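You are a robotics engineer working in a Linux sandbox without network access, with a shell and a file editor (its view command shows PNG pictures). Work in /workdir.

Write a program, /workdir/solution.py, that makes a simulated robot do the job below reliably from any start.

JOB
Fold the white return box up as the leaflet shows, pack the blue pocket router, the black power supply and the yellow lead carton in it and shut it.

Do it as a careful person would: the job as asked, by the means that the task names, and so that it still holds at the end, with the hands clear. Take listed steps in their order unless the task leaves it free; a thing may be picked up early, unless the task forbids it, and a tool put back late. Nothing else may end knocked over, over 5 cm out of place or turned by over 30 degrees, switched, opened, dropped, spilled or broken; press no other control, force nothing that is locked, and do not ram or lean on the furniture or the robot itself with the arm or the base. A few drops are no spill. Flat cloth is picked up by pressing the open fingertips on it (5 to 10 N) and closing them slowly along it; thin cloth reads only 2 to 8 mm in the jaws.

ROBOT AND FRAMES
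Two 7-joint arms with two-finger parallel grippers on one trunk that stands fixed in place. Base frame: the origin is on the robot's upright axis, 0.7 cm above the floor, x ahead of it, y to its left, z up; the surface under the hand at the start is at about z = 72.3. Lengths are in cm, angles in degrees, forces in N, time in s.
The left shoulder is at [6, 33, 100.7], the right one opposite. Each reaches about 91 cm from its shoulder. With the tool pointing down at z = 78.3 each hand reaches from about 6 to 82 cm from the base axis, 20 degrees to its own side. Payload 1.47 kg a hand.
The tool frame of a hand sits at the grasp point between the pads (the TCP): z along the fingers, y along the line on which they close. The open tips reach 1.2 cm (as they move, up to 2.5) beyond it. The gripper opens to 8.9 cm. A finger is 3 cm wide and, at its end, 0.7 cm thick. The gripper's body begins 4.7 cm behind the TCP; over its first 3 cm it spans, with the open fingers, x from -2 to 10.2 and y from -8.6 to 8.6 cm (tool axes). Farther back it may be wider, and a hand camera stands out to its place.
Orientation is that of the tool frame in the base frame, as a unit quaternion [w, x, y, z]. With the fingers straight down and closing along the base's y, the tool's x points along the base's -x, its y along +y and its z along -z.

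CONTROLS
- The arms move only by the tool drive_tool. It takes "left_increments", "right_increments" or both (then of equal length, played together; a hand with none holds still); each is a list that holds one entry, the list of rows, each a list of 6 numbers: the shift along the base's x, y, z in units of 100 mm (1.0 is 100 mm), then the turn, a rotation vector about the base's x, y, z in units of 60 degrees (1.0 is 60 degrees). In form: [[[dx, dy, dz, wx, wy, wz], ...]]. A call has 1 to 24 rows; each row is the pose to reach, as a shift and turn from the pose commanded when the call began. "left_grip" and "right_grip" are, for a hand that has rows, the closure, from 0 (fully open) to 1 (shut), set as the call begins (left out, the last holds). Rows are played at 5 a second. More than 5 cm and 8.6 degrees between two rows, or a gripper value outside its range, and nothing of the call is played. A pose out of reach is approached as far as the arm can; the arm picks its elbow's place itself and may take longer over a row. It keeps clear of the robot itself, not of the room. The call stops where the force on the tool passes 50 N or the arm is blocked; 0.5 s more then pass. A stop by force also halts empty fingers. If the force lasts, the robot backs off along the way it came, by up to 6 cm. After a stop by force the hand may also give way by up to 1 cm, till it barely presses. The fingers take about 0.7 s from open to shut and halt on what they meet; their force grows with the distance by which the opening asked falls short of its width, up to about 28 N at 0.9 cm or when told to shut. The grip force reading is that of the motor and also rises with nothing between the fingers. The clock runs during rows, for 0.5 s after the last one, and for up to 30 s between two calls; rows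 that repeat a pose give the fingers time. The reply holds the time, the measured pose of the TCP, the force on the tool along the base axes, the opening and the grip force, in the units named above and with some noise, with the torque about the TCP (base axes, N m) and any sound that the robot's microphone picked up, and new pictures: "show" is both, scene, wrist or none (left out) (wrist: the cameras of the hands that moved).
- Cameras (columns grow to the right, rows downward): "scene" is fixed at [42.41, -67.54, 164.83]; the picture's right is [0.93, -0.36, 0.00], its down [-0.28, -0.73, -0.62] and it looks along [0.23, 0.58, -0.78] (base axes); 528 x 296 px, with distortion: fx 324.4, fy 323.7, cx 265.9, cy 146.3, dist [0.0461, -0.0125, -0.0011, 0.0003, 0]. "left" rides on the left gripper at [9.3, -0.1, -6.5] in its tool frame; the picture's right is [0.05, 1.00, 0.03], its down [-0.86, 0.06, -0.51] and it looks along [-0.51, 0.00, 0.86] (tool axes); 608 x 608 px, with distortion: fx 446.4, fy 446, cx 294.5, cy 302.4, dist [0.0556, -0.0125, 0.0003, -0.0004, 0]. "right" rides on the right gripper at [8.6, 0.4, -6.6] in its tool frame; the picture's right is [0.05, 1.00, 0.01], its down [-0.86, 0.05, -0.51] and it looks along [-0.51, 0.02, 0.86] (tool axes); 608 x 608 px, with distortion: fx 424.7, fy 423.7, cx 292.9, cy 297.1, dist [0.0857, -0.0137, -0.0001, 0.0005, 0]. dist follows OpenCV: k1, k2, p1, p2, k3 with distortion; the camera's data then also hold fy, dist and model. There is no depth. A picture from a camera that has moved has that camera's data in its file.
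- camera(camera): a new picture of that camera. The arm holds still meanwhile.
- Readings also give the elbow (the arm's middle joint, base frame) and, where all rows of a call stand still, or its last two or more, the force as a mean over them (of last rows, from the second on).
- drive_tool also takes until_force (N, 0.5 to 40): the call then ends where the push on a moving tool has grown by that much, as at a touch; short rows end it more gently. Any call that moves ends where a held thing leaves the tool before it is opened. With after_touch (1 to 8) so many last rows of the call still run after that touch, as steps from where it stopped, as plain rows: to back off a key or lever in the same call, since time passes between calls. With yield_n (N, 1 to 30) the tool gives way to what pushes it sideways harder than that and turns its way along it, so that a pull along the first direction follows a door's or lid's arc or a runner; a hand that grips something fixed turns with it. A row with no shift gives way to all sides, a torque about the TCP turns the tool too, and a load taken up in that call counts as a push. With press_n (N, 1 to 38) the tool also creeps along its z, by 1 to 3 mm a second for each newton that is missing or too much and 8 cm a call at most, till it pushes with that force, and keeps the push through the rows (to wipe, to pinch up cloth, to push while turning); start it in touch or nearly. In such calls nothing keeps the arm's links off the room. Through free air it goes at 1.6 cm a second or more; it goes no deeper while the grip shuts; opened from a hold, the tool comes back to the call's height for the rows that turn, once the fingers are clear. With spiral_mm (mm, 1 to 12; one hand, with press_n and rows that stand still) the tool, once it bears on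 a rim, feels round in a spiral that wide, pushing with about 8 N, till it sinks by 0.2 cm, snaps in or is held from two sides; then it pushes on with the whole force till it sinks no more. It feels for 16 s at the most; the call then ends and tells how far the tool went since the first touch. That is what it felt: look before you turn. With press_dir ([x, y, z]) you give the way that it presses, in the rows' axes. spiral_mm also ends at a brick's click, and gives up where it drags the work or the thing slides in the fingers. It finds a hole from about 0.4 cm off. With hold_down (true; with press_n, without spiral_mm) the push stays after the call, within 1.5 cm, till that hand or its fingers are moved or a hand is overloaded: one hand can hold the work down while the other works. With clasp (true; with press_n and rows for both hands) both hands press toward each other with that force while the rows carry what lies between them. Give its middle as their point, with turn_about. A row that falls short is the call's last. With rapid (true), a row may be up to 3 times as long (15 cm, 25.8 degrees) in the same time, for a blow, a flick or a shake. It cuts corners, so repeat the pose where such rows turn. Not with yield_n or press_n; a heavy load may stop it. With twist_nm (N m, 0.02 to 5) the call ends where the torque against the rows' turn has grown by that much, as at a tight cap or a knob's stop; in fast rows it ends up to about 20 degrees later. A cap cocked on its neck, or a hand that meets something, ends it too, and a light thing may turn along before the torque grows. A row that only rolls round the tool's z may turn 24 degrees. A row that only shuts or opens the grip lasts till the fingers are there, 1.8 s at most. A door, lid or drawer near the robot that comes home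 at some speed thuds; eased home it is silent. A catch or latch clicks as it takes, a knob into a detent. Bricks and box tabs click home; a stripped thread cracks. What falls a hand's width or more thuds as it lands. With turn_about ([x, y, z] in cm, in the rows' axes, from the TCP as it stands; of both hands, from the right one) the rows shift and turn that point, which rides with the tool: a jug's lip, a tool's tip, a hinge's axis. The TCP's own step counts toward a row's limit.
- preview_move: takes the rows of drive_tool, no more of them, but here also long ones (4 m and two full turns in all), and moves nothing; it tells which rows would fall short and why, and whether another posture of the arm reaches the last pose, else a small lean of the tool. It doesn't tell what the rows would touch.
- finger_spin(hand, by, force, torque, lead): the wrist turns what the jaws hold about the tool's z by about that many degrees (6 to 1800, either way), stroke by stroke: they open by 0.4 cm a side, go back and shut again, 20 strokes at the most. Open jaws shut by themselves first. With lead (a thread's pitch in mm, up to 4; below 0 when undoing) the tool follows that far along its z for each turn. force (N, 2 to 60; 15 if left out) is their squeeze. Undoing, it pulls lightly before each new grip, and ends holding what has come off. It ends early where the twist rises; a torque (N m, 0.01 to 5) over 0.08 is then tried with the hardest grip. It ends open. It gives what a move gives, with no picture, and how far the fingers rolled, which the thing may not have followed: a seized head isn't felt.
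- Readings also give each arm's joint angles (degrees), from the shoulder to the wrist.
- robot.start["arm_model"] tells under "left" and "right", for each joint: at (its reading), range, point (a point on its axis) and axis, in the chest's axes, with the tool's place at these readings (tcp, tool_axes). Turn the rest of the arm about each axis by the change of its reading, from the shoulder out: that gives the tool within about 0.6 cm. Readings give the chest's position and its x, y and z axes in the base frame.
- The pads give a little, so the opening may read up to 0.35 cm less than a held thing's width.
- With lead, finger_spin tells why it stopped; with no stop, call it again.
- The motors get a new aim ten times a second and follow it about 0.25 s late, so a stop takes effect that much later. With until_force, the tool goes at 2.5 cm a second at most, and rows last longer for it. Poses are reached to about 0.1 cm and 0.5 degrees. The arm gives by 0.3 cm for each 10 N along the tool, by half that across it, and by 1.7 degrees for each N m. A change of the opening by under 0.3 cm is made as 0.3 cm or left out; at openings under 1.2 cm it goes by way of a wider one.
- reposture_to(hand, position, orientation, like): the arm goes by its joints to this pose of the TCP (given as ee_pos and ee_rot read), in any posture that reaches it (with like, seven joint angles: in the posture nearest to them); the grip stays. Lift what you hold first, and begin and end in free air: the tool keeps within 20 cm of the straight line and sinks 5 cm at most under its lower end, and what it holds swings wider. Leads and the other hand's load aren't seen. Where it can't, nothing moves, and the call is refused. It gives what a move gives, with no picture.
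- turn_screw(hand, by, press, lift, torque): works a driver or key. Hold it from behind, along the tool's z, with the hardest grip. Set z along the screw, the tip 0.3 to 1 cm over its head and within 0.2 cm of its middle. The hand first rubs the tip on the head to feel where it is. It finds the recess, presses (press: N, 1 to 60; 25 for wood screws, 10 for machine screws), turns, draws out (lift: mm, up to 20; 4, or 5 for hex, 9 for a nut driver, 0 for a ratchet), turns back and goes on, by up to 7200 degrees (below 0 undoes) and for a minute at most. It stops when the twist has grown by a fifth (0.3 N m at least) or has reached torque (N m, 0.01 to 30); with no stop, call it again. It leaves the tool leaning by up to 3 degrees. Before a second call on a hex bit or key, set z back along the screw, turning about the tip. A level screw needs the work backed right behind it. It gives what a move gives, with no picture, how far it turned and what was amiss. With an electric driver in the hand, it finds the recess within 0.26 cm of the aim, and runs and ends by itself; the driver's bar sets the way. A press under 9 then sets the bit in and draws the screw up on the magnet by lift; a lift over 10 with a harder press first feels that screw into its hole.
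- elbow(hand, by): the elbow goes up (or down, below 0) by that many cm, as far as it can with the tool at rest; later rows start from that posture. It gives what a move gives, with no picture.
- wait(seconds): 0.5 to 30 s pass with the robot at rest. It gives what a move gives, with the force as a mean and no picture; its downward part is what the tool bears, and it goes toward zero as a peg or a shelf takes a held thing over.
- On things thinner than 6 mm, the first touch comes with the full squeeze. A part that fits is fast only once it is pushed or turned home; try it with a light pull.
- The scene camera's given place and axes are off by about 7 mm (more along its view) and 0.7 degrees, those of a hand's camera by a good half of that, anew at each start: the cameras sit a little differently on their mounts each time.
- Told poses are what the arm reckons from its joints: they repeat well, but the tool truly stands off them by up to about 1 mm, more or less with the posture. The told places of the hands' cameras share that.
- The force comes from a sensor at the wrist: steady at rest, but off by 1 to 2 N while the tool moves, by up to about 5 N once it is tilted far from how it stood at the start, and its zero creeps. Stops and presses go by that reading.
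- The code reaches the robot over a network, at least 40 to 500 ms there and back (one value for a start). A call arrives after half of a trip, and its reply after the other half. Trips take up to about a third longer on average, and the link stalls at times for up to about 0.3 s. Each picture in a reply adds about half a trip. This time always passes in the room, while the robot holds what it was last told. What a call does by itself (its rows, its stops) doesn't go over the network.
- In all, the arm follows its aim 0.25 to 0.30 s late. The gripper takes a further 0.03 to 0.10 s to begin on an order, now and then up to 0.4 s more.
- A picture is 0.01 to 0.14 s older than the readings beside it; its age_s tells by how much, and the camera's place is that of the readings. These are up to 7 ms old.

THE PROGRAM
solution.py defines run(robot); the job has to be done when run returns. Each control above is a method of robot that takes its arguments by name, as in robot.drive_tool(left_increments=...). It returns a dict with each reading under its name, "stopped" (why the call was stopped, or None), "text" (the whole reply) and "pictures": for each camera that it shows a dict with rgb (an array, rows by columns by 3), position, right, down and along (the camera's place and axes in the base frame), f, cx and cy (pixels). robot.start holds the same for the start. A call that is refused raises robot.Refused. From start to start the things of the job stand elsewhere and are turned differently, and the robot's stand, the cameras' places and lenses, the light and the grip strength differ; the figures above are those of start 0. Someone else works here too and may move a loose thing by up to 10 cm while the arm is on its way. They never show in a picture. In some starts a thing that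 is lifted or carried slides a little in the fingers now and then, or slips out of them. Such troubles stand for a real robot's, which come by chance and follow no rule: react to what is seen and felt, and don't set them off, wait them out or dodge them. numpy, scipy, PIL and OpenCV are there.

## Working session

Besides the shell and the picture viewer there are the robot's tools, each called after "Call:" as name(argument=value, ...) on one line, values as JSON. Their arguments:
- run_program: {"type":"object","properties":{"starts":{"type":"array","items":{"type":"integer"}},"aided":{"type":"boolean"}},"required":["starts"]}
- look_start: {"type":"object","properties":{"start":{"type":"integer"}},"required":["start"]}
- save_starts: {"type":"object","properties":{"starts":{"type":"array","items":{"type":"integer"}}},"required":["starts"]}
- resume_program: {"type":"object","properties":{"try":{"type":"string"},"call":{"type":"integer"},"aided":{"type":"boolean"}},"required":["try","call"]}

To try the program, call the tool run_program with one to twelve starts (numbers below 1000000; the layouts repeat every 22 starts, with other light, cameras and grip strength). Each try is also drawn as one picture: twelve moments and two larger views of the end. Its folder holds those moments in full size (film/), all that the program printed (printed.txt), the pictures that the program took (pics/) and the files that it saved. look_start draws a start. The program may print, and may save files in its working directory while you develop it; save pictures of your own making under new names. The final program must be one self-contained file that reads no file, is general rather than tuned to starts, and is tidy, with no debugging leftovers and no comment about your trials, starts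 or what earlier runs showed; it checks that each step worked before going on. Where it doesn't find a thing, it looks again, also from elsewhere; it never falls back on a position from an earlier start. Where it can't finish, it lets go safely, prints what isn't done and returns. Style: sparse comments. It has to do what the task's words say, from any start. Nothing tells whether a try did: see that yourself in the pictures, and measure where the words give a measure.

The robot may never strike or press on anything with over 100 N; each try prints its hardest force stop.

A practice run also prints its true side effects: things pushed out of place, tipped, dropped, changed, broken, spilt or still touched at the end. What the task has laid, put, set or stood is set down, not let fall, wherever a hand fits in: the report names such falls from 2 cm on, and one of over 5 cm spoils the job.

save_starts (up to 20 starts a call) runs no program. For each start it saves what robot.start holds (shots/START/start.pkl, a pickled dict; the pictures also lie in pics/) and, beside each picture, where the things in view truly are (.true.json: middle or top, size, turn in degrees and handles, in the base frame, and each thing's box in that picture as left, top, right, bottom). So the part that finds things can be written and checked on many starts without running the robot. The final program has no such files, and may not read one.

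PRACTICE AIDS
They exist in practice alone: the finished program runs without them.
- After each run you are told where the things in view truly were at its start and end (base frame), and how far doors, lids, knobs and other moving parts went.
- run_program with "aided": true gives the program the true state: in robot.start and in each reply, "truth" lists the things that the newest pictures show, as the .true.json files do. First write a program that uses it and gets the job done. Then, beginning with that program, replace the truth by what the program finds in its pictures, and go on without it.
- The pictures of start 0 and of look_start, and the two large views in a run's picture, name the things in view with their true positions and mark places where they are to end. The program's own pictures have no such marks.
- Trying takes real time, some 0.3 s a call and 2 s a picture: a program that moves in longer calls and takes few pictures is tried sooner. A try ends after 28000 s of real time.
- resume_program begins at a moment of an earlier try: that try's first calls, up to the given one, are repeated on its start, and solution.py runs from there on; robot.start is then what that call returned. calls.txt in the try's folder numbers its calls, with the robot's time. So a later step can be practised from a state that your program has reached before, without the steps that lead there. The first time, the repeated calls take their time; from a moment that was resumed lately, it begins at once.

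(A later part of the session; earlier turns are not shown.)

```bash
cd /workdir && cat vision.py
```

```text
def mirrored(half):
    return half + [(-u, v) for u, v in reversed(half)]


def box_panels():
    """The flat blank as name: (parent, point on the crease, way out from it, outline)."""
    panels = {
        'base': (None, (0, 8.15), (0, -1), mirrored([(10.15, -8.15), (10.15, 8.15)])),
        'front': ('base', (0, -8.15), (0, -1), mirrored([(10.3, -12.85), (10.3, -8.15)])),
        'top': ('front', (0, -12.85), (0, -1), mirrored([(9.85, -13.55), (9.85, -12.85)])),
        'inner': ('top', (0, -13.55), (0, -1), mirrored([(9.85, -18.05), (9.85, -13.55)])),
        'back': (None, (0, 8.15), (0, 1), mirrored([(10.15, 8.15), (10.15, 12.85)])),
        'lid': ('back', (0, 12.85), (0, 1), mirrored([(9.7, 12.85), (9.7, 28.15)])),
        'flap': ('lid', (0, 28.15), (0, 1), mirrored([(9.15, 28.15), (8., 32.)]))}
    for s in (1, -1):
        for name, parent, crease, out, outline in (
                ('side', 'base', (10.15, 0), (1, 0), [(10.15, -7.7), (14.85, -7.7), (14.85, 7.85), (10.15, 7.85)]),
                ('front ear', ('side', s), (0, -7.7), (0, -1),
                 [(10.45, -13.87), (13.6, -13.87), (14.66, -11.9), (14.66, -7.7), (10.45, -7.7)]),
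                ('back ear', ('side', s), (0, 7.85), (0, 1),
                 [(10.45, 7.85), (14.66, 7.85), (14.66, 11.3), (13.6, 13.2), (10.45, 13.2)]),
                ('wing', 'lid', (9.7, 0), (1, 0),
                 [(9.7, 13.4), (10.45, 13.5), (11.3, 14.1), (12.05, 14.9), (12.85, 16.2), (13.6, 17.7), (13.6, 26.), (9.7, 27.5)]),
                ('tab', 'inner', (0, -18.05), (0, -1), [(4.2, -18.35), (7., -18.35), (7.3, -18.05), (3.9, -18.05)])):
            panels[name, s] = parent, (s * crease[0], crease[1]), (s * out[0], out[1]), [(s * u, v) for u, v in outline[::s]]
    return {name: (parent, vec(*crease, .15), vec(*out, 0), np.array([(u, v, .15) for u, v in outline]))
            for name, (parent, crease, out, outline) in panels.items()}


PANELS = box_panels()


def edge_points(outline, spacing=.5):
    """Points along a flat outline, with the outward direction at each."""
    points, outward = [], []
    for a, b in zip(outline, np.roll(outline, -1, 0)):
        n = int(norm(b - a) / spacing)
        for t in (np.arange(n) + .5) / max(n, 1):
            points.append(a + t * (b - a))
            outward.append(np.cross(b - a, Z) / norm(b - a))
    return np.array(points), np.array(outward)


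def within(outline, points, margin=0.):
    """Which points lie in a convex, anticlockwise outline."""
    d = (np.roll(outline, -1, 0) - outline)[:, :2]
    n = d[:, ::-1] * [1, -1] / np.linalg.norm(d, axis=1)[:, None]
    return (points[..., :2] @ n.T - (outline[:, :2] * n).sum(1) < margin).all(-1)


EDGES = [edge_points(panel[3]) for panel in PANELS.values()]
EDGE_PANEL = np.concatenate([np.full(len(e[0]), i) for i, e in enumerate(EDGES)])
EDGE_POINT, EDGE_OUT = (np.concatenate(part) for part in zip(*EDGES))


def on_crease(name, points):
    creases = [(crease, out) for other, (parent, crease, out, _) in PANELS.items() if name in (other, parent)]
    return np.any([abs((points - crease) @ out) < .01 for crease, out in creases], 0)


EDGE_CUT = ~np.concatenate([on_crease(name, e[0]) for name, e in zip(PANELS, EDGES)])


class Box(dict):
    """Place (x, y, z, yaw) and crease angles. Its frame has u away from the robot and v toward the lid."""

    def __missing__(self, key):
        return 0.

    def changed(self, values):
        return Box({**self, **values})

    def frame(self):
        c, s = cs(self['yaw'])
        m = np.sign(s) or 1
        return vec(self['x'], self['y'], self['z']), np.array([[m * s, c, 0], [-m * c, s, 0], [0, 0, 1]])

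    def to_base(self, p):
        origin, axes = self.frame()
        return origin + np.asarray(p, float) @ axes.T

    def from_base(self, p):
        origin, axes = self.frame()
        return (p - origin) @ axes

    def apart(self, other):
        return max(norm(self.to_base(v * Y) - other.to_base(v * Y)) for v in (-10, 25))

    def placements(self):
        placed = {None: self.frame()}
        for name, (parent, crease, out, _) in PANELS.items():
            t, R = placed[parent]
            if self[name]:
                Q = rot((out[1], -out[0], 0), self[name])
                t, R = t + R @ (crease - Q @ crease), R @ Q
            placed[name] = t, R
        return tuple(np.array(part) for part in zip(*[placed[name] for name in PANELS]))

    def height(self):
        return max(t[2] + (panel[3] @ R[2]).max() for t, R, panel in zip(*self.placements(), PANELS.values())) - self['z']

    def first_hit(self, eye, points):
        """Where each ray from the eye first meets the card, as a share of the way to its point."""
        first = np.full(len(points), np.inf)
        for t, R, panel in zip(*self.placements(), PANELS.values()):
            e, d = (eye - t) @ R, (points - eye) @ R
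            share = (.15 + .15 * np.sign(e[2] - .15) - e[2]) / np.where(abs(d[:, 2]) < 1e-9, 1e-9, d[:, 2])
            hit = (share > 0) & within(panel[3], e + share[:, None] * d, .02)
            first = np.minimum(first, np.where(hit, share, np.inf))
        return first


class View:
    """One picture. Its mount holds the correction of that camera's place and turn, shared by all its views."""

    def __init__(self, name, picture, mount, pose=None, opening=0.):
        self.name, self.data, self.mount = name, picture, mount
        self.axes = np.array([picture['right'], picture['down'], picture['along']]).T
        self.rgb = cv2.GaussianBlur(picture['rgb'].astype('f4'), (0, 0), .8) + 4
        self.light = self.rgb @ np.float32([.1, .2, .7])
        self.clear = np.zeros(self.light.shape, 'f4')
        self.clear[3:-3, 3:-3] = 1
        if pose is not None:
            self.hide_fingers(pose, opening / 2)

    def hide_fingers(self, pose, gap):
        slabs = [(2.7, gap - .3, gap + 1.6, 1.9), (-1.2, gap - .3, gap + 2., 2.),
                 (-2.4, gap - 2, gap + 4.5, 2.4), (-4.7, -.1, gap + 7, 2.6)]
        for s in (1, -1):
            for pair in zip(slabs, slabs[1:]):
                corners = [(x, s * y, z) for z, y0, y1, half in pair for y in (y0, y1) for x in (half, -half)]
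                pixels = self.project(pose[0] + np.array(corners) @ pose[1].T)
                cv2.fillConvexPoly(self.clear, cv2.convexHull(np.int32(pixels)), 0)

    def eye(self):
        return self.data['position'] + self.axes @ self.mount[:3]

    def turned_axes(self):
        return self.axes @ from_rotvec(np.radians(self.mount[3:]))

    def project(self, points):
        c = self.data
        d = (points - self.eye()) @ self.turned_axes()
        x, y = (d[..., i] / np.maximum(d[..., 2], .1) for i in (0, 1))
        r2 = np.minimum(x * x + y * y, 2)
        k1, k2, p1, p2, k3 = c.get('dist', np.zeros(5))
        g = 1 + r2 * (k1 + r2 * (k2 + r2 * k3))
        return np.stack([c['f'] * (x * g + 2 * p1 * x * y + p2 * (r2 + 2 * x * x)) + c['cx'],
                         c.get('fy', c['f']) * (y * g + p1 * (r2 + 2 * y * y) + 2 * p2 * x * y) + c['cy']], -1)

    def sample(self, image, pixels):
        pixels = np.clip(pixels, -9, 9999).astype('f4')
        return cv2.remap(image, pixels[..., 0], pixels[..., 1], cv2.INTER_LINEAR, borderMode=cv2.BORDER_REPLICATE)

    def plan(self, points):
        """The colours on a grid of points, and where they can be seen."""
        pixels = self.project(points)
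        return self.sample(self.rgb, pixels), self.sample(self.clear, pixels) > .99

    def find_edges(self, image, pixels, normals, reach):
        """Where the image falls most steeply along each normal, and by what share of its level."""
        steps = np.arange(-int(reach.max()) - 2, int(reach.max()) + 3)
        lines = pixels[:, None] + steps[:, None] * normals[:, None]
        profile = self.sample(image, lines)
        fall = profile[:, :-2] - profile[:, 2:]
        off = abs(steps[1:-1]) / reach[:, None]
        clear = ((self.sample(self.clear, lines)[:, 1:-1] > .99) | (off > 1)).all(1)
        rows, best = np.arange(len(fall)), np.clip(np.argmax(fall * (1 - .5 * off ** 2) * (off <= 1), 1), 1, fall.shape[1] - 2)
        a, b, c = (fall[rows, best + k] for k in (-1, 0, 1))
        shift = steps[1:-1][best] + np.clip(.5 * (c - a) / np.maximum(2 * b - a - c, 1e-6), -1, 1)
        return pixels + shift[:, None] * normals, b / profile[rows, best] * ((b >= a) & (b >= c)), clear


def grid(xs, ys, z):
    return np.stack(np.broadcast_arrays(xs[:, None], ys[None], z), -1)


def evened_gradient(image, scale):
    """The gradient, with strong and faint edges made alike."""
    g = np.stack(np.gradient(cv2.GaussianBlur(image, (0, 0), .8)), -1)
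    size = np.linalg.norm(g, axis=-1, keepdims=True)
    return g * size / (size ** 2 + scale ** 2)


def slopes(views, points, feature, scale):
    """The mean over the views of a feature's gradient on the table."""
    total, count = 0, 0
    for view in views:
        rgb, seen = view.plan(points)
        seen = cv2.erode(np.uint8(seen), np.ones((5, 5)))[..., None]
        total, count = total + seen * evened_gradient(feature(np.log(rgb)), scale), count + seen
    return np.float32(total / np.maximum(count, 1))


def search_blank(views, z):
    """The flat blank's rough place: where its outline best meets edges from light to dark."""
    xs, ys = np.arange(0, 112, .5), np.arange(-80, 80, .5)
    field = cv2.GaussianBlur(slopes(views, grid(xs, ys, z + .3), lambda c: c[..., 2], .06), (0, 0), 2)[::2, ::2]
    outer = ~np.any([within(panel[3], EDGE_POINT + 1.2 * EDGE_OUT, .3) for panel in PANELS.values()], 0)
    points, outward = EDGE_POINT[outer][::2] - 7 * Y, EDGE_OUT[outer][::2]
    best = -np.inf, None
    for yaw in np.arange(-178.5, 180, 3):
        R = rot(Z, yaw - 90)
        score = -sum(field[30 + i:82 + i, 30 + j:130 + j] @ n[:2]
                     for (i, j, _), n in zip(np.int32(np.round(points @ R.T)), np.float32(outward @ R.T)))
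        i, j = np.unravel_index(score.argmax(), score.shape)
        if score[i, j] > best[0]:
            x, y, _ = vec(30 + i, j - 50, 0) - 7 * R @ Y
            best = score[i, j], Box(x=x, y=y, z=z, yaw=yaw)
    return best[1]


def visible_edges(box, view):
    """The box's outline and the dark cut edges of its raised panels, as they should appear in the picture."""
    t, R = (part[EDGE_PANEL] for part in box.placements())
    eye = view.eye()
    facing = np.einsum('ni,ni->n', eye - t, R[:, :, 2]) - .15
    local = EDGE_POINT + .15 * np.sign(facing)[:, None] * Z
    points, out = t + np.einsum('nij,nj->ni', R, local), np.einsum('nij,nj->ni', R, EDGE_OUT)
    distance = np.linalg.norm(points - eye, axis=1)
    along = np.cross(R[:, :, 2], out)
    across = np.cross(along, points - eye)
    across *= (np.sign(np.einsum('ni,ni->n', across, out)) / np.linalg.norm(across, axis=1))[:, None]
    use = box.first_hit(eye, points) > 1 - .4 / distance
    outline = np.all([np.isinf(box.first_hit(eye, points + beyond * across)) for beyond in (.3, .7)], 0)
    dark = EDGE_CUT & (np.einsum('ni,ni->n', eye - points, out) / distance > .5) & (points[:, 2] > box['z'] + 1.5)
    use &= dark | (outline & (abs(facing) / distance > .1))
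    pixels = view.project(points)
    use &= view.sample(view.clear, pixels[None])[0] > .99
    pixels, points = pixels[use], points[use]
    normals = (view.project(points + .1 * along[use]) - pixels)[:, ::-1] * [1, -1]
    sense = np.sign(((view.project(points + .1 * across[use]) - pixels) * normals).sum(1))
    normals *= (sense / np.linalg.norm(normals, axis=1))[:, None]
    return dict(panel=EDGE_PANEL[use], local=local[use], distance=distance[use], points=points, pixels=pixels, normals=normals,
                telling=(.5 + .5 * EDGE_CUT + 1.5 * dark)[use])


def match_outline(box, view, reach):
    """Pairs the box's edges with edges in the picture."""
    edges = visible_edges(box, view)
    if not len(edges['panel']):
        return None
    reach = np.maximum(3, reach * view.data['f'] / edges['distance'])
    edges['found'], edges['strength'], clear = view.find_edges(view.light, edges['pixels'], edges['normals'], reach)
    edges['weight'] = np.clip(edges['strength'] / .06 - .5, 0, 1)
    return {key: values[clear] for key, values in edges.items()}


def search_near(box, views):
    """The rough place of a box that has been pushed aside."""
    shifts = grid(np.arange(-11, 12.), np.arange(-11, 12.), 0).reshape(-1, 1, 3)
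    boxes = [box.changed({'yaw': box['yaw'] + turn}) for turn in range(-24, 25, 3)]
    scores = np.zeros((len(boxes), len(shifts)))
    for view in views:
        field = cv2.GaussianBlur(evened_gradient(np.log(view.light), .02) * view.clear[..., None], (0, 0), 8)
        for score, turned in zip(scores, boxes):
            edges = visible_edges(turned, view)
            if len(edges['panel']):
                score -= (view.sample(field, view.project(edges['points'] + shifts)) * edges['normals'][:, ::-1]).sum((1, 2))
    i, j = np.unravel_index(scores.argmax(), scores.shape)
    return boxes[i].changed({'x': box['x'] + shifts[j, 0, 0], 'y': box['y'] + shifts[j, 0, 1]})


def misfit(box, view, match):
    t, R = (part[match['panel']] for part in box.placements())
    return ((view.project(t + np.einsum('nij,nj->ni', R, match['local'])) - match['found']) * match['normals']).sum(1)


def robust_step(residuals, x, weight, spread, scale):
    """One Gauss-Newton step that discounts outliers; spread tells how far each unknown may be from zero."""
    r = residuals(x)
    J = np.array([(residuals(x + d) - r) / .01 for d in np.eye(len(x)) * .01]).T
    step = np.zeros(len(x))
    for _ in range(5):
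        w = weight / (1 + ((r + J @ step) / scale) ** 2) ** 2 / (2 * scale) ** 2
        step = -np.linalg.solve(J.T @ (w[:, None] * J) + np.diag(spread ** -2.), J.T @ (w * r) + x / spread ** 2)
    return x + step


def fit_box(box, views, free, reaches=(1.5, 1., .6, .4, .25), calibrate=False):
    """Fits the free values (name: spread) to the views. Also gives the share of the outline that was found."""
    mounts = list({view.name: view.mount for view in views}.values()) if calibrate else []
    spread = np.array(list(free.values()) + [.4] * 6 * len(mounts))
    x = np.concatenate([np.zeros(len(free))] + mounts)

    def apply(x):
        for mount, values in zip(mounts, x[len(free):].reshape(-1, 6)):
            mount[:] = values
        return box.changed({name: box[name] + d for name, d in zip(free, x)})

    def residuals(x):
        now = apply(x)
        return np.concatenate([misfit(now, view, match) for view, match in matches])

    for reach in reaches:
        matches = [(view, match_outline(apply(x), view, reach)) for view in views]
        matches = [(view, match) for view, match in matches if match]
        if sum(len(match['panel']) for _, match in matches) < 30:
            return box, 0.
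        weight = np.concatenate([match['weight'] for _, match in matches])
        x = robust_step(residuals, x, weight, spread, max(1.5, 8 * reach))
    return apply(x), float(np.mean((abs(residuals(x)) < 2) * weight))


def support(box, views, reach=.35):
    """How well the views bear a box out: edges found, less edges missed."""
    matches = [match_outline(box, view, reach) for view in views]
    return sum(match['telling'] @ (np.clip(match['strength'] / .2, 0, 1) - .5) for match in matches if match)


def likeliest(box, views, options):
    return max((box.changed(option) for option in options), key=lambda other: support(other, views))


def find_table_edge(views, z):
    """The table's near edge, where the dull floor gives way to wood: a point on it and the way in."""
    xs, ys = np.arange(5, 75, .4), np.arange(-60, 60, .4)
    field = slopes(views, grid(xs, ys, z), lambda c: c[..., 0] - c[..., 2], .04)[..., 0]
    starts, slants = np.arange(18, 60, .2), np.arange(-.3, .3, .004)
    rows = np.clip(np.round((starts[:, None, None] + slants[:, None] * ys - xs[0]) / .4), 0, len(xs) - 1).astype(int)
    score = field[rows, np.arange(len(ys))].sum(-1)
    i, j = np.unravel_index(score.argmax(), score.shape)
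    return vec(starts[i], 0, z), vec(1, -slants[j], 0) / np.hypot(1, slants[j])


class Thing:
    """A thing to pack: its rough size, the colour cues that tell it (with their least values), and its place in the box."""

    def __init__(self, name, length, width, cues, slot, across):
        self.name, self.usual, self.cues, self.slot, self.across = name, vec(length, width), cues, slot, across
        self.at, self.yaw, self.size = None, 0., self.usual

    def outline(self):
        corners = np.array([(a, b, 0) for a in (-.5, 0, .5) for b in (-.5, 0, .5)]) * (*self.size, 0)
        return self.at + corners @ rot(Z, self.yaw).T


def blue(r, g, b):
    return b - r


def yellow(r, g, b):
    return 1.3 * g - b


def black(r, g, b):
    return -np.maximum(r, b) - 2 * np.maximum(r - b, 0)


def glossy_black(r, g, b):
    return np.maximum(-np.maximum(r, b) - 1.5, 0) - 2 * np.maximum(r - b, 0)


def things_to_pack():
    return [Thing('blue pocket router', 8.2, 5.6, {blue: .25}, (-4.6, .3), False),
            Thing('black power supply', 5.6, 4., {black: .7, glossy_black: -.2}, (3.6, -2.5), True),
            Thing('yellow lead carton', 9., 4.5, {yellow: .25}, (3.55, 3.1), True)]


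def blobs(like, least, usable, seen, area):
    """Patches of about this area that stand out from their surroundings, each with how clearly it does."""
    disc = cv2.getStructuringElement(cv2.MORPH_ELLIPSE, (7, 7))
    for level in least + np.arange(-.5, 1., .08):
        mask = cv2.morphologyEx(np.uint8((like > level) & usable), cv2.MORPH_OPEN, np.ones((3, 3)))
        for contour in cv2.findContours(mask, cv2.RETR_LIST, cv2.CHAIN_APPROX_SIMPLE)[0]:
            if not .6 < cv2.contourArea(contour) / area < 2.3:
                continue
            blob = cv2.morphologyEx(cv2.drawContours(0 * mask, [contour], 0, 1, -1), cv2.MORPH_OPEN, disc)
            near = cv2.dilate(blob, disc)
            ring = (cv2.dilate(near, disc, iterations=2) > near) & usable
            if blob.any() and ring.any() and seen[near > 0].all():
                inside, outside = np.median(like[blob > 0]), np.median(like[ring])
                if inside > least and inside - outside > .18:
                    yield blob > 0, min(inside - outside, .8) - .5 * abs((level - outside) / (inside - outside) - .45)


def spot_thing(view, white, thing, edge, around=None):
    """The best match for a thing in one view, as (merit, place, yaw, size), or None."""
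    step, (corner, inward) = .2, edge
    z = corner[2] + 1.1
    middle, half = ((58, 0), (40, 72)) if around is None else (around, (20, 20))
    points = grid(*[np.arange(m - h, m + h, step) for m, h in zip(middle, half)], z)
    rgb, seen = view.plan(points)
    usable = seen & ((points - corner) @ inward > -3.5)
    matches = []
    for cue, least in thing.cues.items():
        like = cv2.morphologyEx(np.float32(cue(*cv2.split(np.log(rgb / white)))), cv2.MORPH_CLOSE, np.ones((3, 3)))
        for blob, clearness in blobs(like, least, usable, seen, thing.usual.prod() / step ** 2):
            centre, size, yaw = cv2.minAreaRect(np.float32(points[blob][:, :2]))
            filled = blob.sum() * step ** 2 / np.prod(np.add(size, step))
            ray = (vec(*centre, z) - view.eye()) @ rot(Z, yaw)
            size = np.add(size, step / 2) - 1.8 * abs(ray[:2] / ray[2])
            if size[0] < size[1]:
                size, yaw = size[::-1], yaw + 90
            error = abs(np.log(np.maximum(size, .1) / thing.usual)).max()
            if filled > .75 and error < .25:
                matches.append((filled - 2 * error + clearness, vec(*centre, corner[2]), yaw, size))
    return max(matches, key=lambda match: match[0], default=None)


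def wood_seen(view, white, points, edge):
    """Where on a grid this view shows bare table."""
    rgb, seen = view.plan(points)
    warmth = np.log(rgb[..., 0] / white[0]) - np.log(rgb[..., 2] / white[2])
    depth = (points - edge[0]) @ edge[1]
    sample = seen & (depth > 2) & (depth < 30) & (warmth > .15)
    return seen & (warmth > .55 * np.median(warmth[sample])) if sample.any() else sample


def card_colour(view, box):
    rgb, seen = view.plan(box.to_base(grid(np.arange(-8, 8.), np.arange(-16, 30.), .3)))
    return rgb[seen]
```

```bash
cd /workdir && sed -n 1,300p job.py
```

```text
Way = namedtuple('Way', 'point turn contact force', defaults=(END, None))
CAMERA_EDGE, BACK_EDGE = END + 1.5 * X, END - 1.5 * X
CARD = .3
TABLE_HEIGHT = 73
PLACE = {'x': 2, 'y': 2, 'yaw': 5}
TRAY = dict.fromkeys(['front', 'top', 'inner', ('side', 1), ('side', -1), ('front ear', 1), ('front ear', -1)], 90)

ROCKED_OR_NOT = [{'base': a * rocked, 'back': a * (1 - rocked), 'lid': 2 - 2 * rocked} for rocked in (0, 1) for a in range(14, 50, 2)]


def tries(most, done, complaint):
    """Counts attempts until something is done."""
    attempt = 0
    while not done():
        if attempt == most:
            raise Failed(complaint)
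        yield attempt
        attempt += 1


def arc(hinge, out, angle, radius, turn, contact, inward=0, onward=0):
    """A finger on the underside of a panel that stands at this angle, pushing toward its hinge and round it."""
    c, s = cs(angle)
    along, normal = c * out + s * Z, c * Z - s * out
    return Way(hinge + radius * along - CARD / 2 * normal, turn, contact, onward * normal - inward * along)


def on_inner_wall(front, angle, radius, turn, contact, inward=0, onward=0):
    (c, s), (c2, s2) = cs(front), cs(front + min(90, .75 * angle))
    hinge = PANELS['front'][1] + 4.7 * vec(0, -c, s) + .7 * vec(0, -c2, s2)
    return arc(hinge, -Y, front + angle, radius, turn, contact, inward, onward)


def corner_angle(a, b, opposite):
    return np.degrees(np.arccos((a * a + b * b - opposite * opposite) / (2 * a * b)))


def angles(name, low, high, step=5):
    return [{name: angle} for angle in range(low, high + 1, step)]


def on_lid(back, angle, radius, turn, onward=0):
    (c, s), (c2, s2) = cs(back), cs(back + angle)
    normal = vec(0, -s2, c2)
    hinge = PANELS['back'][1] + 4.7 * vec(0, c, s) - (abs(normal @ turn) @ (1.5, .47, 0)) * normal
    return arc(hinge, Y, back + angle, radius, turn, END, 0, onward)


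class Bench:
    """Looks and moves in the box's frame. The fore hand works at the front wall, the rear hand at the lid."""

    def __init__(self, robot):
        self.hands = Hands(robot)
        self.mounts = {h: np.zeros(6) for h in SIDE}
        self.box = Box(z=TABLE_HEIGHT)
        self.edge = self.fore = self.rear = self.held = None
        self.white, self.locked, self.guesses = {}, {}, []

    def view(self, h, picture=None):
        return View(h, picture or self.hands.picture(h), self.mounts[h], self.hands.pose(h), self.hands.opening(h))

    def pose(self, h, way):
        axes = self.box.frame()[1]
        flip = np.diag([1, SIDE[self.rear], 1])
        turn = axes @ way.turn @ flip
        pose = self.box.to_base(way.point) - turn @ flip @ way.contact, turn
        return pose if way.force is None else self.hands.pressing(h, pose, axes @ way.force)

    def at(self, h, contact=END):
        position, turn = self.hands.pose(h)
        return self.box.from_base(position + turn @ (contact * (1, SIDE[self.rear], 1)))

    def felt(self, h):
        return self.hands.force(h) @ self.box.frame()[1]

    def go(self, h, *ways, **options):
        """Moves one hand; the other, if it holds the box, braces against the push."""
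        goals = {h: [self.pose(h, way) for way in ways]}
        if self.held and self.held[0] != h:
            other, hold = self.held
            pushes = [0 if way.force is None else np.clip(.6 * way.force, -8.5, 8.5) * (1, 1, 0) for way in ways]
            goals[other] = [self.pose(other, hold._replace(force=hold.force - push)) for push in pushes]
        return self.hands.move(goals, **options)

    def go_both(self, fore, rear, **options):
        return self.hands.move({h: [self.pose(h, way) for way in ways] for h, ways in ((self.fore, fore), (self.rear, rear))},
                               **options)

    def rise(self, h, height, step=2.5):
        position, turn = self.hands.aim[h]
        short = self.box['z'] + height - (position + turn @ END)[2]
        if short > 0:
            self.hands.move({h: [self.hands.arm[h].within_reach((position + share * short * Z, turn)) for share in (.5, 1)]}, step=step)

    def outward(self, h, lean=0):
        azimuth = 90 if h == self.rear else -90
        return down(azimuth, azimuth, lean)

    def hold(self, h, u, v, force=32, lean=25, start=9):
        """Pins the box to the table with a fingertip, and sees that it still lies where it did."""
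        way = Way(vec(u, v, CARD), self.outward(h, lean), CAMERA_EDGE)
        self.go(h, way._replace(point=(u, v, start)), step=3, rest=1)
        if start > 2 and self.go(h, way._replace(point=(u, v, 1.2)), step=.5, until_force=5):
            raise Failed('the holding hand met something on its way down')
        self.go(h, way._replace(point=(u, v, 1.2)), rest=1)
        self.hands.tare(h)
        self.held = h, way._replace(force=-force * Z)
        self.go(h, way, self.held[1], step=.4, rest=2)
        self.look()
        if self.felt(h)[2] < force / 3 or norm(self.held[1].point - way.point) > 1.5:
            raise Failed('the holding hand missed the box')

    def release(self, height=9):
        if self.held:
            (h, way), self.held = self.held, None
            self.go(h, way._replace(force=None), step=.5)
            self.rise(h, height, 1.5)

    def measure(self, box, views):
        guesses = self.guesses or [{}]
        starts = [box] + [likeliest(box, views, guesses)] * bool(self.guesses)
        box = likeliest(box, views, [likeliest(fit_box(start, views, PLACE, (2., 1.2, .6))[0], views, guesses) for start in starts])
        creases = {name: 12 for name in PANELS if box[name] and name not in self.locked}
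        return fit_box(box, views, {**PLACE, **creases}, (.8, .5, .35, .25))

    def look(self):
        """Measures the box anew, starting from the likeliest of the guesses at its crease angles."""
        over_ears = self.box['side', -1] > 45 and not self.locked
        spots = {self.fore: (0, -12, 17 + self.box['base'] / 5),
                 self.rear: (0, 13 if over_ears else 27, 17 if self.box['back'] + self.box['base'] < 10 else 22)}
        free = [h for h in SIDE if not (self.held and self.held[0] == h)]
        for h in free:
            self.rise(h, spots[h][2] - 6)
        self.hands.move({h: [self.pose(h, Way(spots[h], self.outward(h)))] for h in free}, grip=1, rest=2)
        views = [self.view(h) for h in SIDE]
        old = self.box
        box, share = self.measure(old, views)
        if share < .6:
            moved, its_share = self.measure(search_near(old, [view for view in views if view.name in free]), views)
            if its_share > share + .15:
                box, share = moved, its_share
        self.share = share
        if share < .35:
            raise Failed('the box does not look as it should')
        self.box, self.guesses = box, []
        if self.held:
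            h, way = self.held
            self.held = h, way._replace(point=box.from_base(old.to_base(way.point)), turn=box.frame()[1].T @ old.frame()[1] @ way.turn)
        return views


class Folder(Bench):
    def survey(self):
        """Finds the blank and the table's edge, and trues the cameras up on the blank."""
        hands = self.hands
        views = [self.view(h, hands.last['pictures'].get(h)) for h in SIDE]
        for h, s in SIDE.items():
            hands.elbow_up(h, (vec(55, 38 * s, 113), down(90 * s, -90 * s, 12)))
        hands.move({h: [hands.aim[h]] for h in SIDE}, grip=1, rest=3)
        views += [self.view(h) for h in SIDE]
        loose = {'x': 3, 'y': 3, 'z': 1, 'yaw': 5}
        box = fit_box(search_blank(views, TABLE_HEIGHT), views, loose, calibrate=True)[0]
        middle = np.minimum(box.to_base(8 * Y), (56, 99, 99))
        for ahead, aside, height, camera in ((0, 18, 20, 90), (6, 14, 22, 10)):
            hands.move({h: [(middle + vec(ahead, aside * s, height), down(camera * s))] for h, s in SIDE.items()}, rest=2)
            views += [self.view(h) for h in SIDE]
        self.box, share = fit_box(box, views, loose, calibrate=True)
        if share < .5:
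            raise Failed('the flat box was not found')
        self.rear, self.fore = ('left', 'right') if cs(self.box['yaw'])[1] > 0 else ('right', 'left')
        self.edge = find_table_edge(views[2:], self.box['z'])
        hands.move({h: [(middle + vec(0, 20 * s, 20), down(90 * s))] for h, s in SIDE.items()})
        self.feel_height()
        self.box = fit_box(self.box, views, PLACE, (.6, .4, .25), calibrate=True)[0]
        self.edge = find_table_edge(views[2:], self.box['z'])
        self.white = {h: np.median(np.concatenate([card_colour(view, self.box) for view in views if view.name == h]), 0)
                      for h in SIDE}
        box = self.box
        self.look()
        if self.box.apart(box) > 1:
            raise Failed('the box was moved while it was measured')
        return views

    def depth(self, point):
        return (point - self.edge[0]) @ self.edge[1]

    def spare(self, h, point):
        return self.hands.arm[h].spare_reach((point + END, down(0)))

    def feel_height(self):
        h = self.fore
        point = max((self.box.to_base((u, v, CARD)) for u in (-6, 0) for v in (-6, 0, 6)),
                    key=lambda p: min(self.spare(h, p), self.depth(p)))
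        turn = down(90 * SIDE[h])
        self.hands.move({h: [(point + END + z * Z, turn) for z in (8, 1.8)]}, rest=2)
        if not self.hands.move({h: [(point + END - 1.8 * Z, turn)]}, step=.15, until_force=3):
            raise Failed('the flat box was not felt')
        touch = self.hands.pose(h)[0]
        self.hands.move({h: [(touch + .6 * Z, turn)]}, rest=2)
        self.hands.tare(h)
        self.hands.move({h: [(touch, turn), self.hands.pressing(h, (touch, turn), -7 * Z)]}, step=.3, rest=2)
        self.box['z'] = self.hands.pose(h)[0][2] - TIP - CARD + .02
        self.rise(h, 8)

    def working_place(self):
        """Square to the table's edge and within reach, the near flaps either over the edge or well clear of it."""
        corner, inward = self.edge
        side = SIDE[self.rear]
        now = self.depth(self.box.to_base(0 * Z))
        depths = [min(now + .5, 20)] if now > 16 and corner[0] < 33 else np.arange(11, 5.9, -.5)
        for depth in depths:
            x, y, z = corner + depth * inward + (-9 * side - depth * inward[1]) * np.cross(Z, inward)
            box = Box(x=x, y=y, z=z, yaw=heading(inward) + 90 * side)
            if min(self.spare(h, box.to_base(p)) for h, p in ((self.fore, (16, 0, 0)), (self.rear, (14, 12, 0)))) > 1.2:
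                break
        return box

    def drag_path(self, goal, steps=8):
        middle, end = self.box.to_base(7 * Y), goal.to_base(7 * Y)
        path = []
        for t in np.linspace(0, 1, steps + 1):
            yaw = self.box['yaw'] + t * wrap(goal['yaw'] - self.box['yaw'])
            x, y, _ = middle + t * (end - middle) - 7 * rot(Z, yaw) @ X
            path.append(self.box.changed({'x': x, 'y': y, 'yaw': yaw}))
        return path

    def drag(self, goal):
        """Slides the flat blank under two fingertips."""
        path = self.drag_path(goal)
        tracks = {}
        for h, vs in ((self.fore, range(-15, 1, 3)), (self.rear, range(29, 16, -3))):
            def merit(spot):
                points = [box.to_base(spot) for box in path]
                return min(4, *[min(self.spare(h, p), self.depth(p) - 1) for p in points]) + .03 * abs(spot[1] - 7) - .01 * abs(spot[0])
            spot = max(((u, v, CARD) for u in (-6, -3, 0, 3, 6) for v in vs), key=merit)
            turn = down(90 * SIDE[h], 90 * SIDE[h], 5)
            tracks[h] = [(box.to_base(spot) - turn @ CAMERA_EDGE, turn) for box in path]
        self.hands.move({h: [(track[0][0] + z * Z, track[0][1]) for z in (8, 1)] for h, track in tracks.items()})
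        self.hands.move({h: [self.hands.pressing(h, track[0], -8 * Z)] for h, track in tracks.items()}, step=.4, rest=1)
        self.hands.move({h: [self.hands.pressing(h, b, 2.8 * (b[0] - a[0]) / (norm(b[0] - a[0]) + .01) - 8 * Z)
                             for a, b in zip(track, track[1:])] for h, track in tracks.items()}, step=.8, rest=2)
        self.hands.move({h: [(self.hands.pose(h)[0] + 2 * Z, track[-1][1])] for h, track in tracks.items()}, step=1)
        self.box = goal

    def catch_edge(self, h, edge, out, turn, contact):
        """Sets a fingertip on the table beside a cut edge and slides it against that edge. Tells where it is."""
        def way(point, force=None):
            return Way(point, turn, contact, force)

        self.go(h, way(edge + .8 * out + 8 * Z), way(edge + .8 * out + Z), rest=2)
        self.hands.tare(h)
        for z in (-.2, -.4, -.6):
            self.go(h, way(edge + .8 * out + z * Z), step=.4, rest=2)
            if self.felt(h)[2] > 3 or self.at(h, contact)[2] < -.25:
                break
        on_table = self.felt(h)[2] > 3
        edge = edge + .1 * out + self.at(h, contact)[2] * Z
        for _ in range(4):
            glide, push = self.pose(h, way(edge, (-2 * Z - out) * on_table)), self.pose(h, way(edge, -2 * Z * on_table - 6 * out))
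            push[0][2] = min(glide[0][2], push[0][2])
            self.hands.move({h: [glide, push]}, step=.3, rest=2)
            edge = edge + out * ((self.at(h, contact) - edge) @ out)
            if self.felt(h) @ out > .55 * self.felt(h)[2] + 2:
                break
        self.go(h, way(edge, -6 * out - 7 * Z * on_table), step=.3, rest=2)
        return edge + out * ((self.at(h, contact) - edge) @ out)

    def prise(self, h, hinge, out, length, turn, contact, top=45, inward=19, onward=6):
        """Lifts a flat panel by friction on its cut edge, until it stays a little off the table."""
        edge = hinge * (1, 1, 0) + length * out
        hinge = hinge + self.catch_edge(h, edge, out, turn, contact) - edge
        self.go(h, *[arc(hinge, out, a, length, turn, contact, min(inward, 9 + .7 * a), onward * min(1, a / 17))
                     for a in (0, 2, 4, 6, 9, 12, 15, *range(20, top + 1, 5))], rest=2)
        self.go(h, arc(hinge, out, top - 15, length, turn, contact, 8), arc(hinge + 1.5 * out, out, top - 18, length, turn, contact), step=.5)

    def fold(self, h, name, hinge, length, turn, contact, top, push, dwell):
        """Folds a side, wing or flap far enough over for it to spring back to where it belongs."""
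        out, flat = PANELS[name][2], self.box[name] < 15
        if flat and self.depth(self.box.to_base(hinge + length * out)) < -1.2:
            start, ramp, height, shoulder = -2, 22, .5, 0
        else:
            start, ramp, height, shoulder = np.clip(self.box[name] - 2, 85 / length, 80), 0, 1.3, .5 * bool(contact[1])
            if flat:
                self.prise(h, hinge, out, length, rot(np.cross(out, Z), 1) @ down(split_turn(turn)[0]), contact)

        def on_edge(a, gap=0, inward=0, onward=0):
            early = np.interp(a, (35, 85), (1, 0))
            return arc(hinge + (gap + early * shoulder) * out, out, a, length, rot(np.cross(Z, out), early * ramp) @ turn,
                       contact - (.6 + early * (height - .6)) * Z, inward, onward)

        entry = on_edge(start, 1.4)
        if self.at(h)[2] > 5:
            self.go(h, entry._replace(point=entry.point * (1, 1, 0) + 9 * Z))
        self.go(h, entry, step=2, rest=2)
        self.go(h, *[on_edge(a, 0, 8 - .07 * a, min(4, .2 * (a - start))) for a in (start, *np.arange(start + 5, 88, 10), 90)],
                step=1, rest=2)
        over = [arc(hinge, out, a, length - .75, turn, contact, 0, 3) for a in np.arange(100, top, 10)]
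        self.go(h, *over, arc(hinge, out, top, length - .8, turn, contact, 0, push), rest=2)
        self.hands.wait(dwell)
        self.go(h, *[arc(hinge, out, a, length - .5, turn, contact) for a in np.arange(top - 15, 85, -15)],
```

```bash
cd /workdir && sed -n 300,600p job.py
```

```text
        self.go(h, *[arc(hinge, out, a, length - .5, turn, contact) for a in np.arange(top - 15, 85, -15)],
                arc(hinge, out, 80, length + .3, turn, contact), arc(hinge, out, 85, length + 4, turn, contact))

    def fold_sides(self):
        for s in (1, -1):
            name = 'side', s
            for attempt in tries(5, lambda: self.box[name] > 81, 'a side does not stay up'):
                self.hold(self.rear, -3 * s, 3)
                self.guesses = angles(name, 0, 110)
                self.fold(self.fore, name, PANELS[name][1], 4.7, down(-90), END + .47 * s * Y, 150 + 3 * attempt, 8 + 2 * attempt, 18)
                self.release()
                self.box.update({name: 86, ('front ear', s): -11, ('back ear', s): -11})
                self.look()

    def fold_ear(self, end, s):
        name = end + ' ear', s
        _, hinge, out, _ = PANELS[name]
        h = self.fore if end == 'front' else self.rear

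        def way(a, z=.9, gap=0):
            c, sine = cs(a)
            along, normal = c * out - s * sine * X, s * c * X + sine * out
            turn = down(heading(out) + np.clip(wrap(heading(normal) - heading(out)), -48, 48))
            reach = max(abs(normal @ turn) @ (1.5, .47, 0), abs(normal @ turn) @ (.85, 1.25, 0))
            return Way(vec(10.15 * s, hinge[1], z) + 4 * along + (reach + CARD / 2 + gap) * normal, turn)

        for attempt in tries(4, lambda: self.box[name] > 70, 'an ear does not stay in'):
            start = max(self.box[name] - 10, 0)
            self.guesses = angles(name, -15, 125)
            self.go(h, way(start, 9, 2.3), way(start, 5.5, 2.3))
            self.go(h, way(start, .9, 2.3), step=1.2)
            self.go(h, *[way(a) for a in (*np.arange(start, 155, 12), 158 + 3 * attempt)], step=1.5, rest=2 + 15 * attempt)
            self.go(h, way(135), way(115), way(95), way(75), way(65), way(65, 9))
            self.box[name] = 84
            self.look()

    def fold_ears(self):
        for end, h, v in (('front', self.rear, 5.5), ('back', self.fore, -5)):
            if min(self.box[end + ' ear', s] for s in (1, -1)) <= 70:
                self.hold(h, 0, v, 25)
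                for s in (1, -1):
                    self.fold_ear(end, s)
                self.release()
                self.look()

    def raise_front(self):
        h, turn = self.fore, down(-90)
        if self.box['front'] > 30:
            leaning, contact = down(-90, -90, 30), BACK_EDGE - Z
            ways = [arc(PANELS['front'][1], -Y, a, 4.85, leaning, contact, 0, 2) for a in range(42, 91, 6)]
            self.go(h, *[Way(ways[0].point + (0, -1.5, z), leaning, contact) for z in (7, 0)], step=2)
            self.go(h, *ways, Way((0, -8.3, 4.9), leaning, BACK_EDGE, 2 * Y), Way((0, -7.8, 5.7), leaning, BACK_EDGE, 2 * Y),
                    Way((0, -7.9, 5.55), leaning, END, vec(0, 3, -5)), Way((0, -7.8, 5.3), down(-90, -90, 10), END, vec(0, 2, -14)), step=.5)
            return
        front, bend = self.box['front'], self.box['top'] + self.box['inner']
        gap = min(on_inner_wall(front, bend, 4.55, turn, END).point[2] - .05, 1)
        ways = [on_inner_wall(front + a, bend + b, 4.55, down(-90, -90, lean), BACK_EDGE - max(gap, height) * Z, inward, min(2, a / 4))
                for a, b, lean, height, inward in ((0, 0, 0, 0, 5), (1, 2, 4, 0, 5), (3, 4, 12, 0, 4), (7, 9, 26, .5, 3), (14, 15, 33, .9, 2),
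                                                   (22, 15, 33, 1.6, 1), (30, 14, 33, 2.4, 1), (40, 12, 33, 3.2, 1)) if front + a < 45]
        self.go(h, *[Way(ways[0].point + (0, -1, z), turn, ways[0].contact) for z in (7, 1, 0)], step=2, rest=2)
        self.go(h, *ways, step=.4, rest=2)
        peek(self,'lifted')
        self.go(h, *[on_inner_wall(a, bend + 6, 1.15, down(-90, -90, .8 * (86 - a)), BACK_EDGE, 0, 2) for a in range(50, 87, 6)], step=.6, rest=2)
        self.go(h, *[on_inner_wall(89, a, 1.15, turn, BACK_EDGE, 0, min(11, .35 * (a - bend))) for a in np.linspace(bend + 10, 90, 18)],
                step=.3, rest=2)

    def roll_inner_wall(self):
        h, turn = self.fore, down(-90, 90, 1)
        self.go(h, Way((0, -7.75, 5), down(-90), END, vec(0, 3, -24)), step=.3, rest=3)
        peek(self,'pressed')
        bend = 85 + .85 * self.box['inner']
        self.go(h, on_inner_wall(90, bend, 0, turn, CAMERA_EDGE),
                *[on_inner_wall(90, max(a, bend), radius, turn, CAMERA_EDGE, 0, 4) for a, radius in
                  ((0, 2), (105, 2.6), (120, 3.4), (135, 3.6), (145, 3.8), (153, 4.2))], step=.5)

    def tuck_inner_wall(self):
        """Its tabs scrape over the floor of the box, so the finger lifts as it pushes, until it gets no farther."""
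        h, turn = self.fore, down(-90, 90, 1)
        for push in (18, 22, 26):
            self.go(h, Way((0, -5.4, .9), turn, CAMERA_EDGE), Way((0, -5.4, .36), turn, CAMERA_EDGE, -4 * Y), step=.2, rest=2)
            for z in (.36, .42, .5, .58, .66, .75, .85, 1., 1.2):
                v = self.at(h, CAMERA_EDGE)[1]
                way = Way((0, v - .1, z), turn, CAMERA_EDGE)
                self.go(h, way._replace(force=push * vec(0, -1, .35 if v > -6.9 else 0)), step=.2, rest=2)
                peek(self)
                if -6.9 > self.at(h, CAMERA_EDGE)[1] > v - .06:
                    self.go(h, way._replace(force=vec(0, -14, -6)), way, step=.15)
                    return

    def click_tabs(self):
        h, turn = self.fore, down(-90)
        for u in (0, 5.6, -5.6):
            self.go(h, Way((u, -7.8, 8), turn), Way((u, -7.8, 5.8), turn), step=2, rest=1)
            peek(self,'tucked')
            self.hands.tare(h)
            self.go(h, Way((u, -7.8, 5.05), turn, END, vec(0, 6, -26)), step=.3, rest=3)
            firm = self.felt(h)[2] > 14
            self.go(h, Way((u, -7.8, 6), turn), step=.6)
            if not firm:
                return
            if self.hands.heard.count('click') > 1:
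                self.locked, self.guesses = TRAY, []
                self.box.update(TRAY)
                return

    def fold_front(self):
        """Raises the front wall, rolls its top and inner wall over the ears and clicks the tabs home."""
        h, turn = self.fore, down(-90)
        for attempt in tries(7, lambda: self.locked, 'the front wall does not click home'):
            self.hold(self.rear, 0, 6.5, 29, 25)
            if 2 * self.box['front'] + self.box['top'] + self.box['inner'] < 5.5:
                self.guesses, self.hands.heard = angles('top', 0, 30, 3), ''
                self.prise(h, PANELS['top'][1], -Y, 5.22, turn, BACK_EDGE, min(40 + 5 * attempt, 55), 13, 4)
            else:
                self.guesses = [TRAY] + [{'front': a, 'top': b, 'inner': c}
                                         for a in range(0, 70, 10) for b, c in ((20, 0), (30, 10), (50, 30), (35, 65))]
                if self.box['front'] < 80:
                    self.raise_front()
                    peek(self,'raised')
                    self.roll_inner_wall()
                else:
                    self.go(h, Way((0, -3.5, 9), turn), Way((0, -3.5, 1.2), turn), step=2)
                self.tuck_inner_wall()
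                self.go(h, *[Way(p, turn) for p in ((0, -3, 2), (0, -1, 6), (0, -1, 9))], step=1.5)
                self.click_tabs()
            self.release()
            self.look()

    def lid_slope(self):
        return self.box['back'] + .76 * self.box['lid']

    def loosen_back(self, top):
        """Tips the tray up while the back wall is pinned, so that this crease gives before the lid's does."""
        def way(a, gap=0, push=0):
            return arc(PANELS['back'][1], -Y, a + 8, 16.6 + gap, down(-90, -90, 20), BACK_EDGE, push)

        self.hold(self.rear, 0, 10.8, 30, 28)
        self.guesses = angles('back', 0, 30, 2)
        self.go(self.fore, way(20, 4), way(0, 1), step=2)
        self.go(self.fore, way(0, 0, 9), step=.4, rest=1)
        self.go(self.fore, *[way(a, 0, 9) for a in range(4, top + 1, 4)], rest=4)
        peek(self,'tipped',self.rear)
        self.go(self.fore, *[way(a, 0, 7) for a in range(top, 19, -4)], way(20, .5), way(20, 3))
        self.release()
        self.look()

    def lift_lid(self, radius):
        """Gets the rear hand under the sloping lid's far edge and pushes it upright."""
        h, hinge, start = self.rear, PANELS['back'][1], self.lid_slope()
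        turn, contact = down(90, 90, 33), BACK_EDGE - np.interp(start, (7, 12), (1, 2)) * Z
        self.go(h, Way((0, 36, 24), turn))
        if start < 55:
            self.go(h, *[arc(hinge, Y, start, radius + gap, turn, contact) for gap in (6, 2)])
            self.go(h, arc(hinge, Y, start, radius + .1, turn, contact, 2), step=.5)
            self.go(h, *[arc(hinge, Y, a, radius, turn, BACK_EDGE - min(a / 6, 2) * Z, 2, 1) for a in np.arange(start, 58, 5)], rest=2)
        else:
            self.go(h, on_lid(40, 8, 15, turn))
        self.go(h, *[on_lid(a, 8, 13, turn, 1) for a in range(54, 91, 6)], rest=2)

    def raise_back(self):
        for attempt in tries(3, lambda: self.lid_slope() > 7, 'the lid does not come off the table'):
            self.loosen_back(56 + 4 * attempt)
        for attempt in range(3):
            self.hold(self.fore, 0, -3, 15, 15)
            self.guesses = [{'back': a, 'lid': b} for a in range(6, 50, 3) for b in (2, 10, 20, 30)]
            self.lift_lid(20 + 3.8 * cs(self.box['flap'])[0])
            peek(self,'upright')
            self.hands.wait(1 + 9 * attempt)
            self.go(self.rear, *[on_lid(a, 0, radius, down(90, 90, 33)) for a, radius in
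                                 ((95, 14), (87, 14), (79, 14), (71, 14), (65, 22), (50, 23), (35, 24), (30, 27))])
            self.release()
            self.box.update({'back': 33, 'lid': 4})
            self.look()
            if self.lid_slope() > 18:
                return
        raise Failed('the back wall does not stay up')

    @contextmanager
    def lid_pinned(self, u, v):
        """Rocks the box back onto its lid, so that the wings and the flap can be folded on the table."""
        turn = self.outward(self.fore, 20)
        self.go_both([Way((u, 8, 17), turn, CAMERA_EDGE), Way((u, v, 14), turn, CAMERA_EDGE)], [Way((0, 34, 22), down(90))] * 2)
        self.go(self.fore, Way((u, v, 1.2), turn, CAMERA_EDGE), step=1)
        self.box.update({'base': self.box['base'] + self.box['back'] - 2, 'back': 0, 'lid': 0})
        try:
            self.hold(self.fore, u, v, lean=20, start=1.2)
            yield
            self.go(self.rear, Way((0, 35, 24), down(90)))
            self.release(2)
            self.go(self.fore, Way((u, v - 1, 8), turn, CAMERA_EDGE), Way((u, 12, 18), turn, CAMERA_EDGE), step=1.5)
        finally:
            self.guesses = ROCKED_OR_NOT
        self.look()

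    def rock_forward(self):
        h, turn = self.fore, down(-90)
        for _ in tries(3, lambda: self.box['base'] < 5, 'the box does not stand on its bottom'):
            self.guesses = ROCKED_OR_NOT
            self.go(h, *[arc(PANELS['back'][1], -Y, a + 17.5, 16.7, turn, END) for a in np.linspace(self.box['base'] + 10, 1.5, 20)], rest=4)
            self.box.update({'base': 0, 'back': self.box['base'] + 2})
            self.look()

    def fold_wings(self):
        for s in (1, -1):
            name = 'wing', s
            if self.box[name] > 88:
                continue
            with self.lid_pinned(-3 * s, 18):
                for attempt in tries(5, lambda: self.box[name] > 88, 'a wing does not stay up'):
                    self.guesses = angles(name, 0, 120)
                    self.fold(self.rear, name, PANELS[name][1] + 22 * Y, 3.9, down(90), END - .47 * s * Y, 171, 4, .5 + 5 * attempt)
                    self.box[name] = 92
                    self.look()

    def fold_flap(self):
        """The flap is folded less than square: its spring against the front wall keeps the lid shut."""
        top = 122
        with self.lid_pinned(0, 17):
            for _ in tries(5, lambda: self.box['flap'] > 57, 'the flap does not stay up'):
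                top += 1.3 * (66 - self.box['flap']) * (self.box['flap'] > 35)
                self.guesses = angles('flap', 0, 100)
                self.fold(self.rear, 'flap', PANELS['flap'][1], 3.8, down(90, 90, 1), BACK_EDGE, min(top, 170), 4, .5)
                self.look()

    def lead_flap_in(self):
        """The fore hand holds the front wall down and rocks upright on it, which bends the flap in behind the wall."""
        def guard(lean):
            c, s = cs(.35 * lean)
            return Way(vec(0, -8.3, 5), down(-90, -90, lean), END - .2 * X, 20 * vec(0, s, -c))

        def resting_on_guard(lean, height):
            """The lid's and the flap's angle when the flap's edge lies this high on the guarding finger."""
            way = guard(lean)
            _, v, z = way.point + way.turn @ (BACK_EDGE - height * Z - way.contact) - (0, 8.05, 4.95)
            span = np.hypot(v, z)
            return heading((z, -v)) - corner_angle(15.3, span, 3.8), 180 - corner_angle(15.3, 3.8, span)

        h, turn = self.rear, down(90, 90, 33)
        loose = guard(40)._replace(force=None)
        self.go(self.fore, loose._replace(point=(0, -9, 10)), loose._replace(point=(0, -8.4, 5.6)), step=2, rest=2)
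        self.hands.tare(self.fore)
        self.go(self.fore, loose, guard(40), step=.4, rest=2)
        if self.felt(self.fore)[2] < 7:
            raise Failed('the holding hand missed the front wall')
        self.lift_lid(20.05)
        self.go(h, *[on_lid(90, a, 13 - .04 * a, turn, 1) for a in range(16, 53, 6)], rest=2)
        self.hands.tare(h)
        height = min(np.arange(1.5, 3.3, .1), key=lambda z: abs(resting_on_guard(40, z)[1] - self.box['flap']))
        steps = [(resting_on_guard(lean, height)[0], lean) for lean in (40, 32, 24, 15, 6)]
        for a, lean in ((60, 40), *steps, (72, 6), (77, 6), (81, 6)):
            self.go_both([guard(lean)], [on_lid(90, a, 10.5, turn, 2)], step=1, rest=2)
            peek(self)
            if norm(self.felt(h)) > 18:
                self.go(h, *[on_lid(90, a, 10.5, turn) for a in (60, 45, 30, 15)], Way((0, 24, 22), turn))
                raise Failed('the lid jams')
        self.go(self.fore, *[Way(p, guard(6).turn) for p in ((0, -8.5, 5.4), (0, -11, 5.6), (0, -17, 10))], step=1)

    def shut_lid(self):
        h, turn = self.rear, down(90, 90, 33)
        for _ in tries(3, lambda: self.box['back'] + self.box['lid'] > 177, 'the lid does not stay shut'):
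            self.guesses = ([{'back': a, 'lid': b} for a in range(25, 90, 5) for b in range(0, a, 5)]
                            + [{'back': 89, 'lid': b} for b in range(70, 97, 2)])
            if self.box['back'] + self.box['lid'] < 167:
                self.lead_flap_in()
            else:
                self.go_both([Way((0, -20, 17), down(-90))] * 2, [Way((0, 0, 16), turn), on_lid(90, 75, 10.5, turn)])
            for a, push in ((86, 2), (90, 3), (92, 6)):
                self.go(h, on_lid(90, a, 10.5, turn, push), step=.4, rest=2)
            self.hands.wait(20)
            self.go(h, Way((0, -2, 10), turn), Way((0, 6, 16), turn), step=1)
            self.hands.wait(5)
            self.box.update({'back': 88, 'lid': 94, ('back ear', 1): 90, ('back ear', -1): 90})
            self.look()
```

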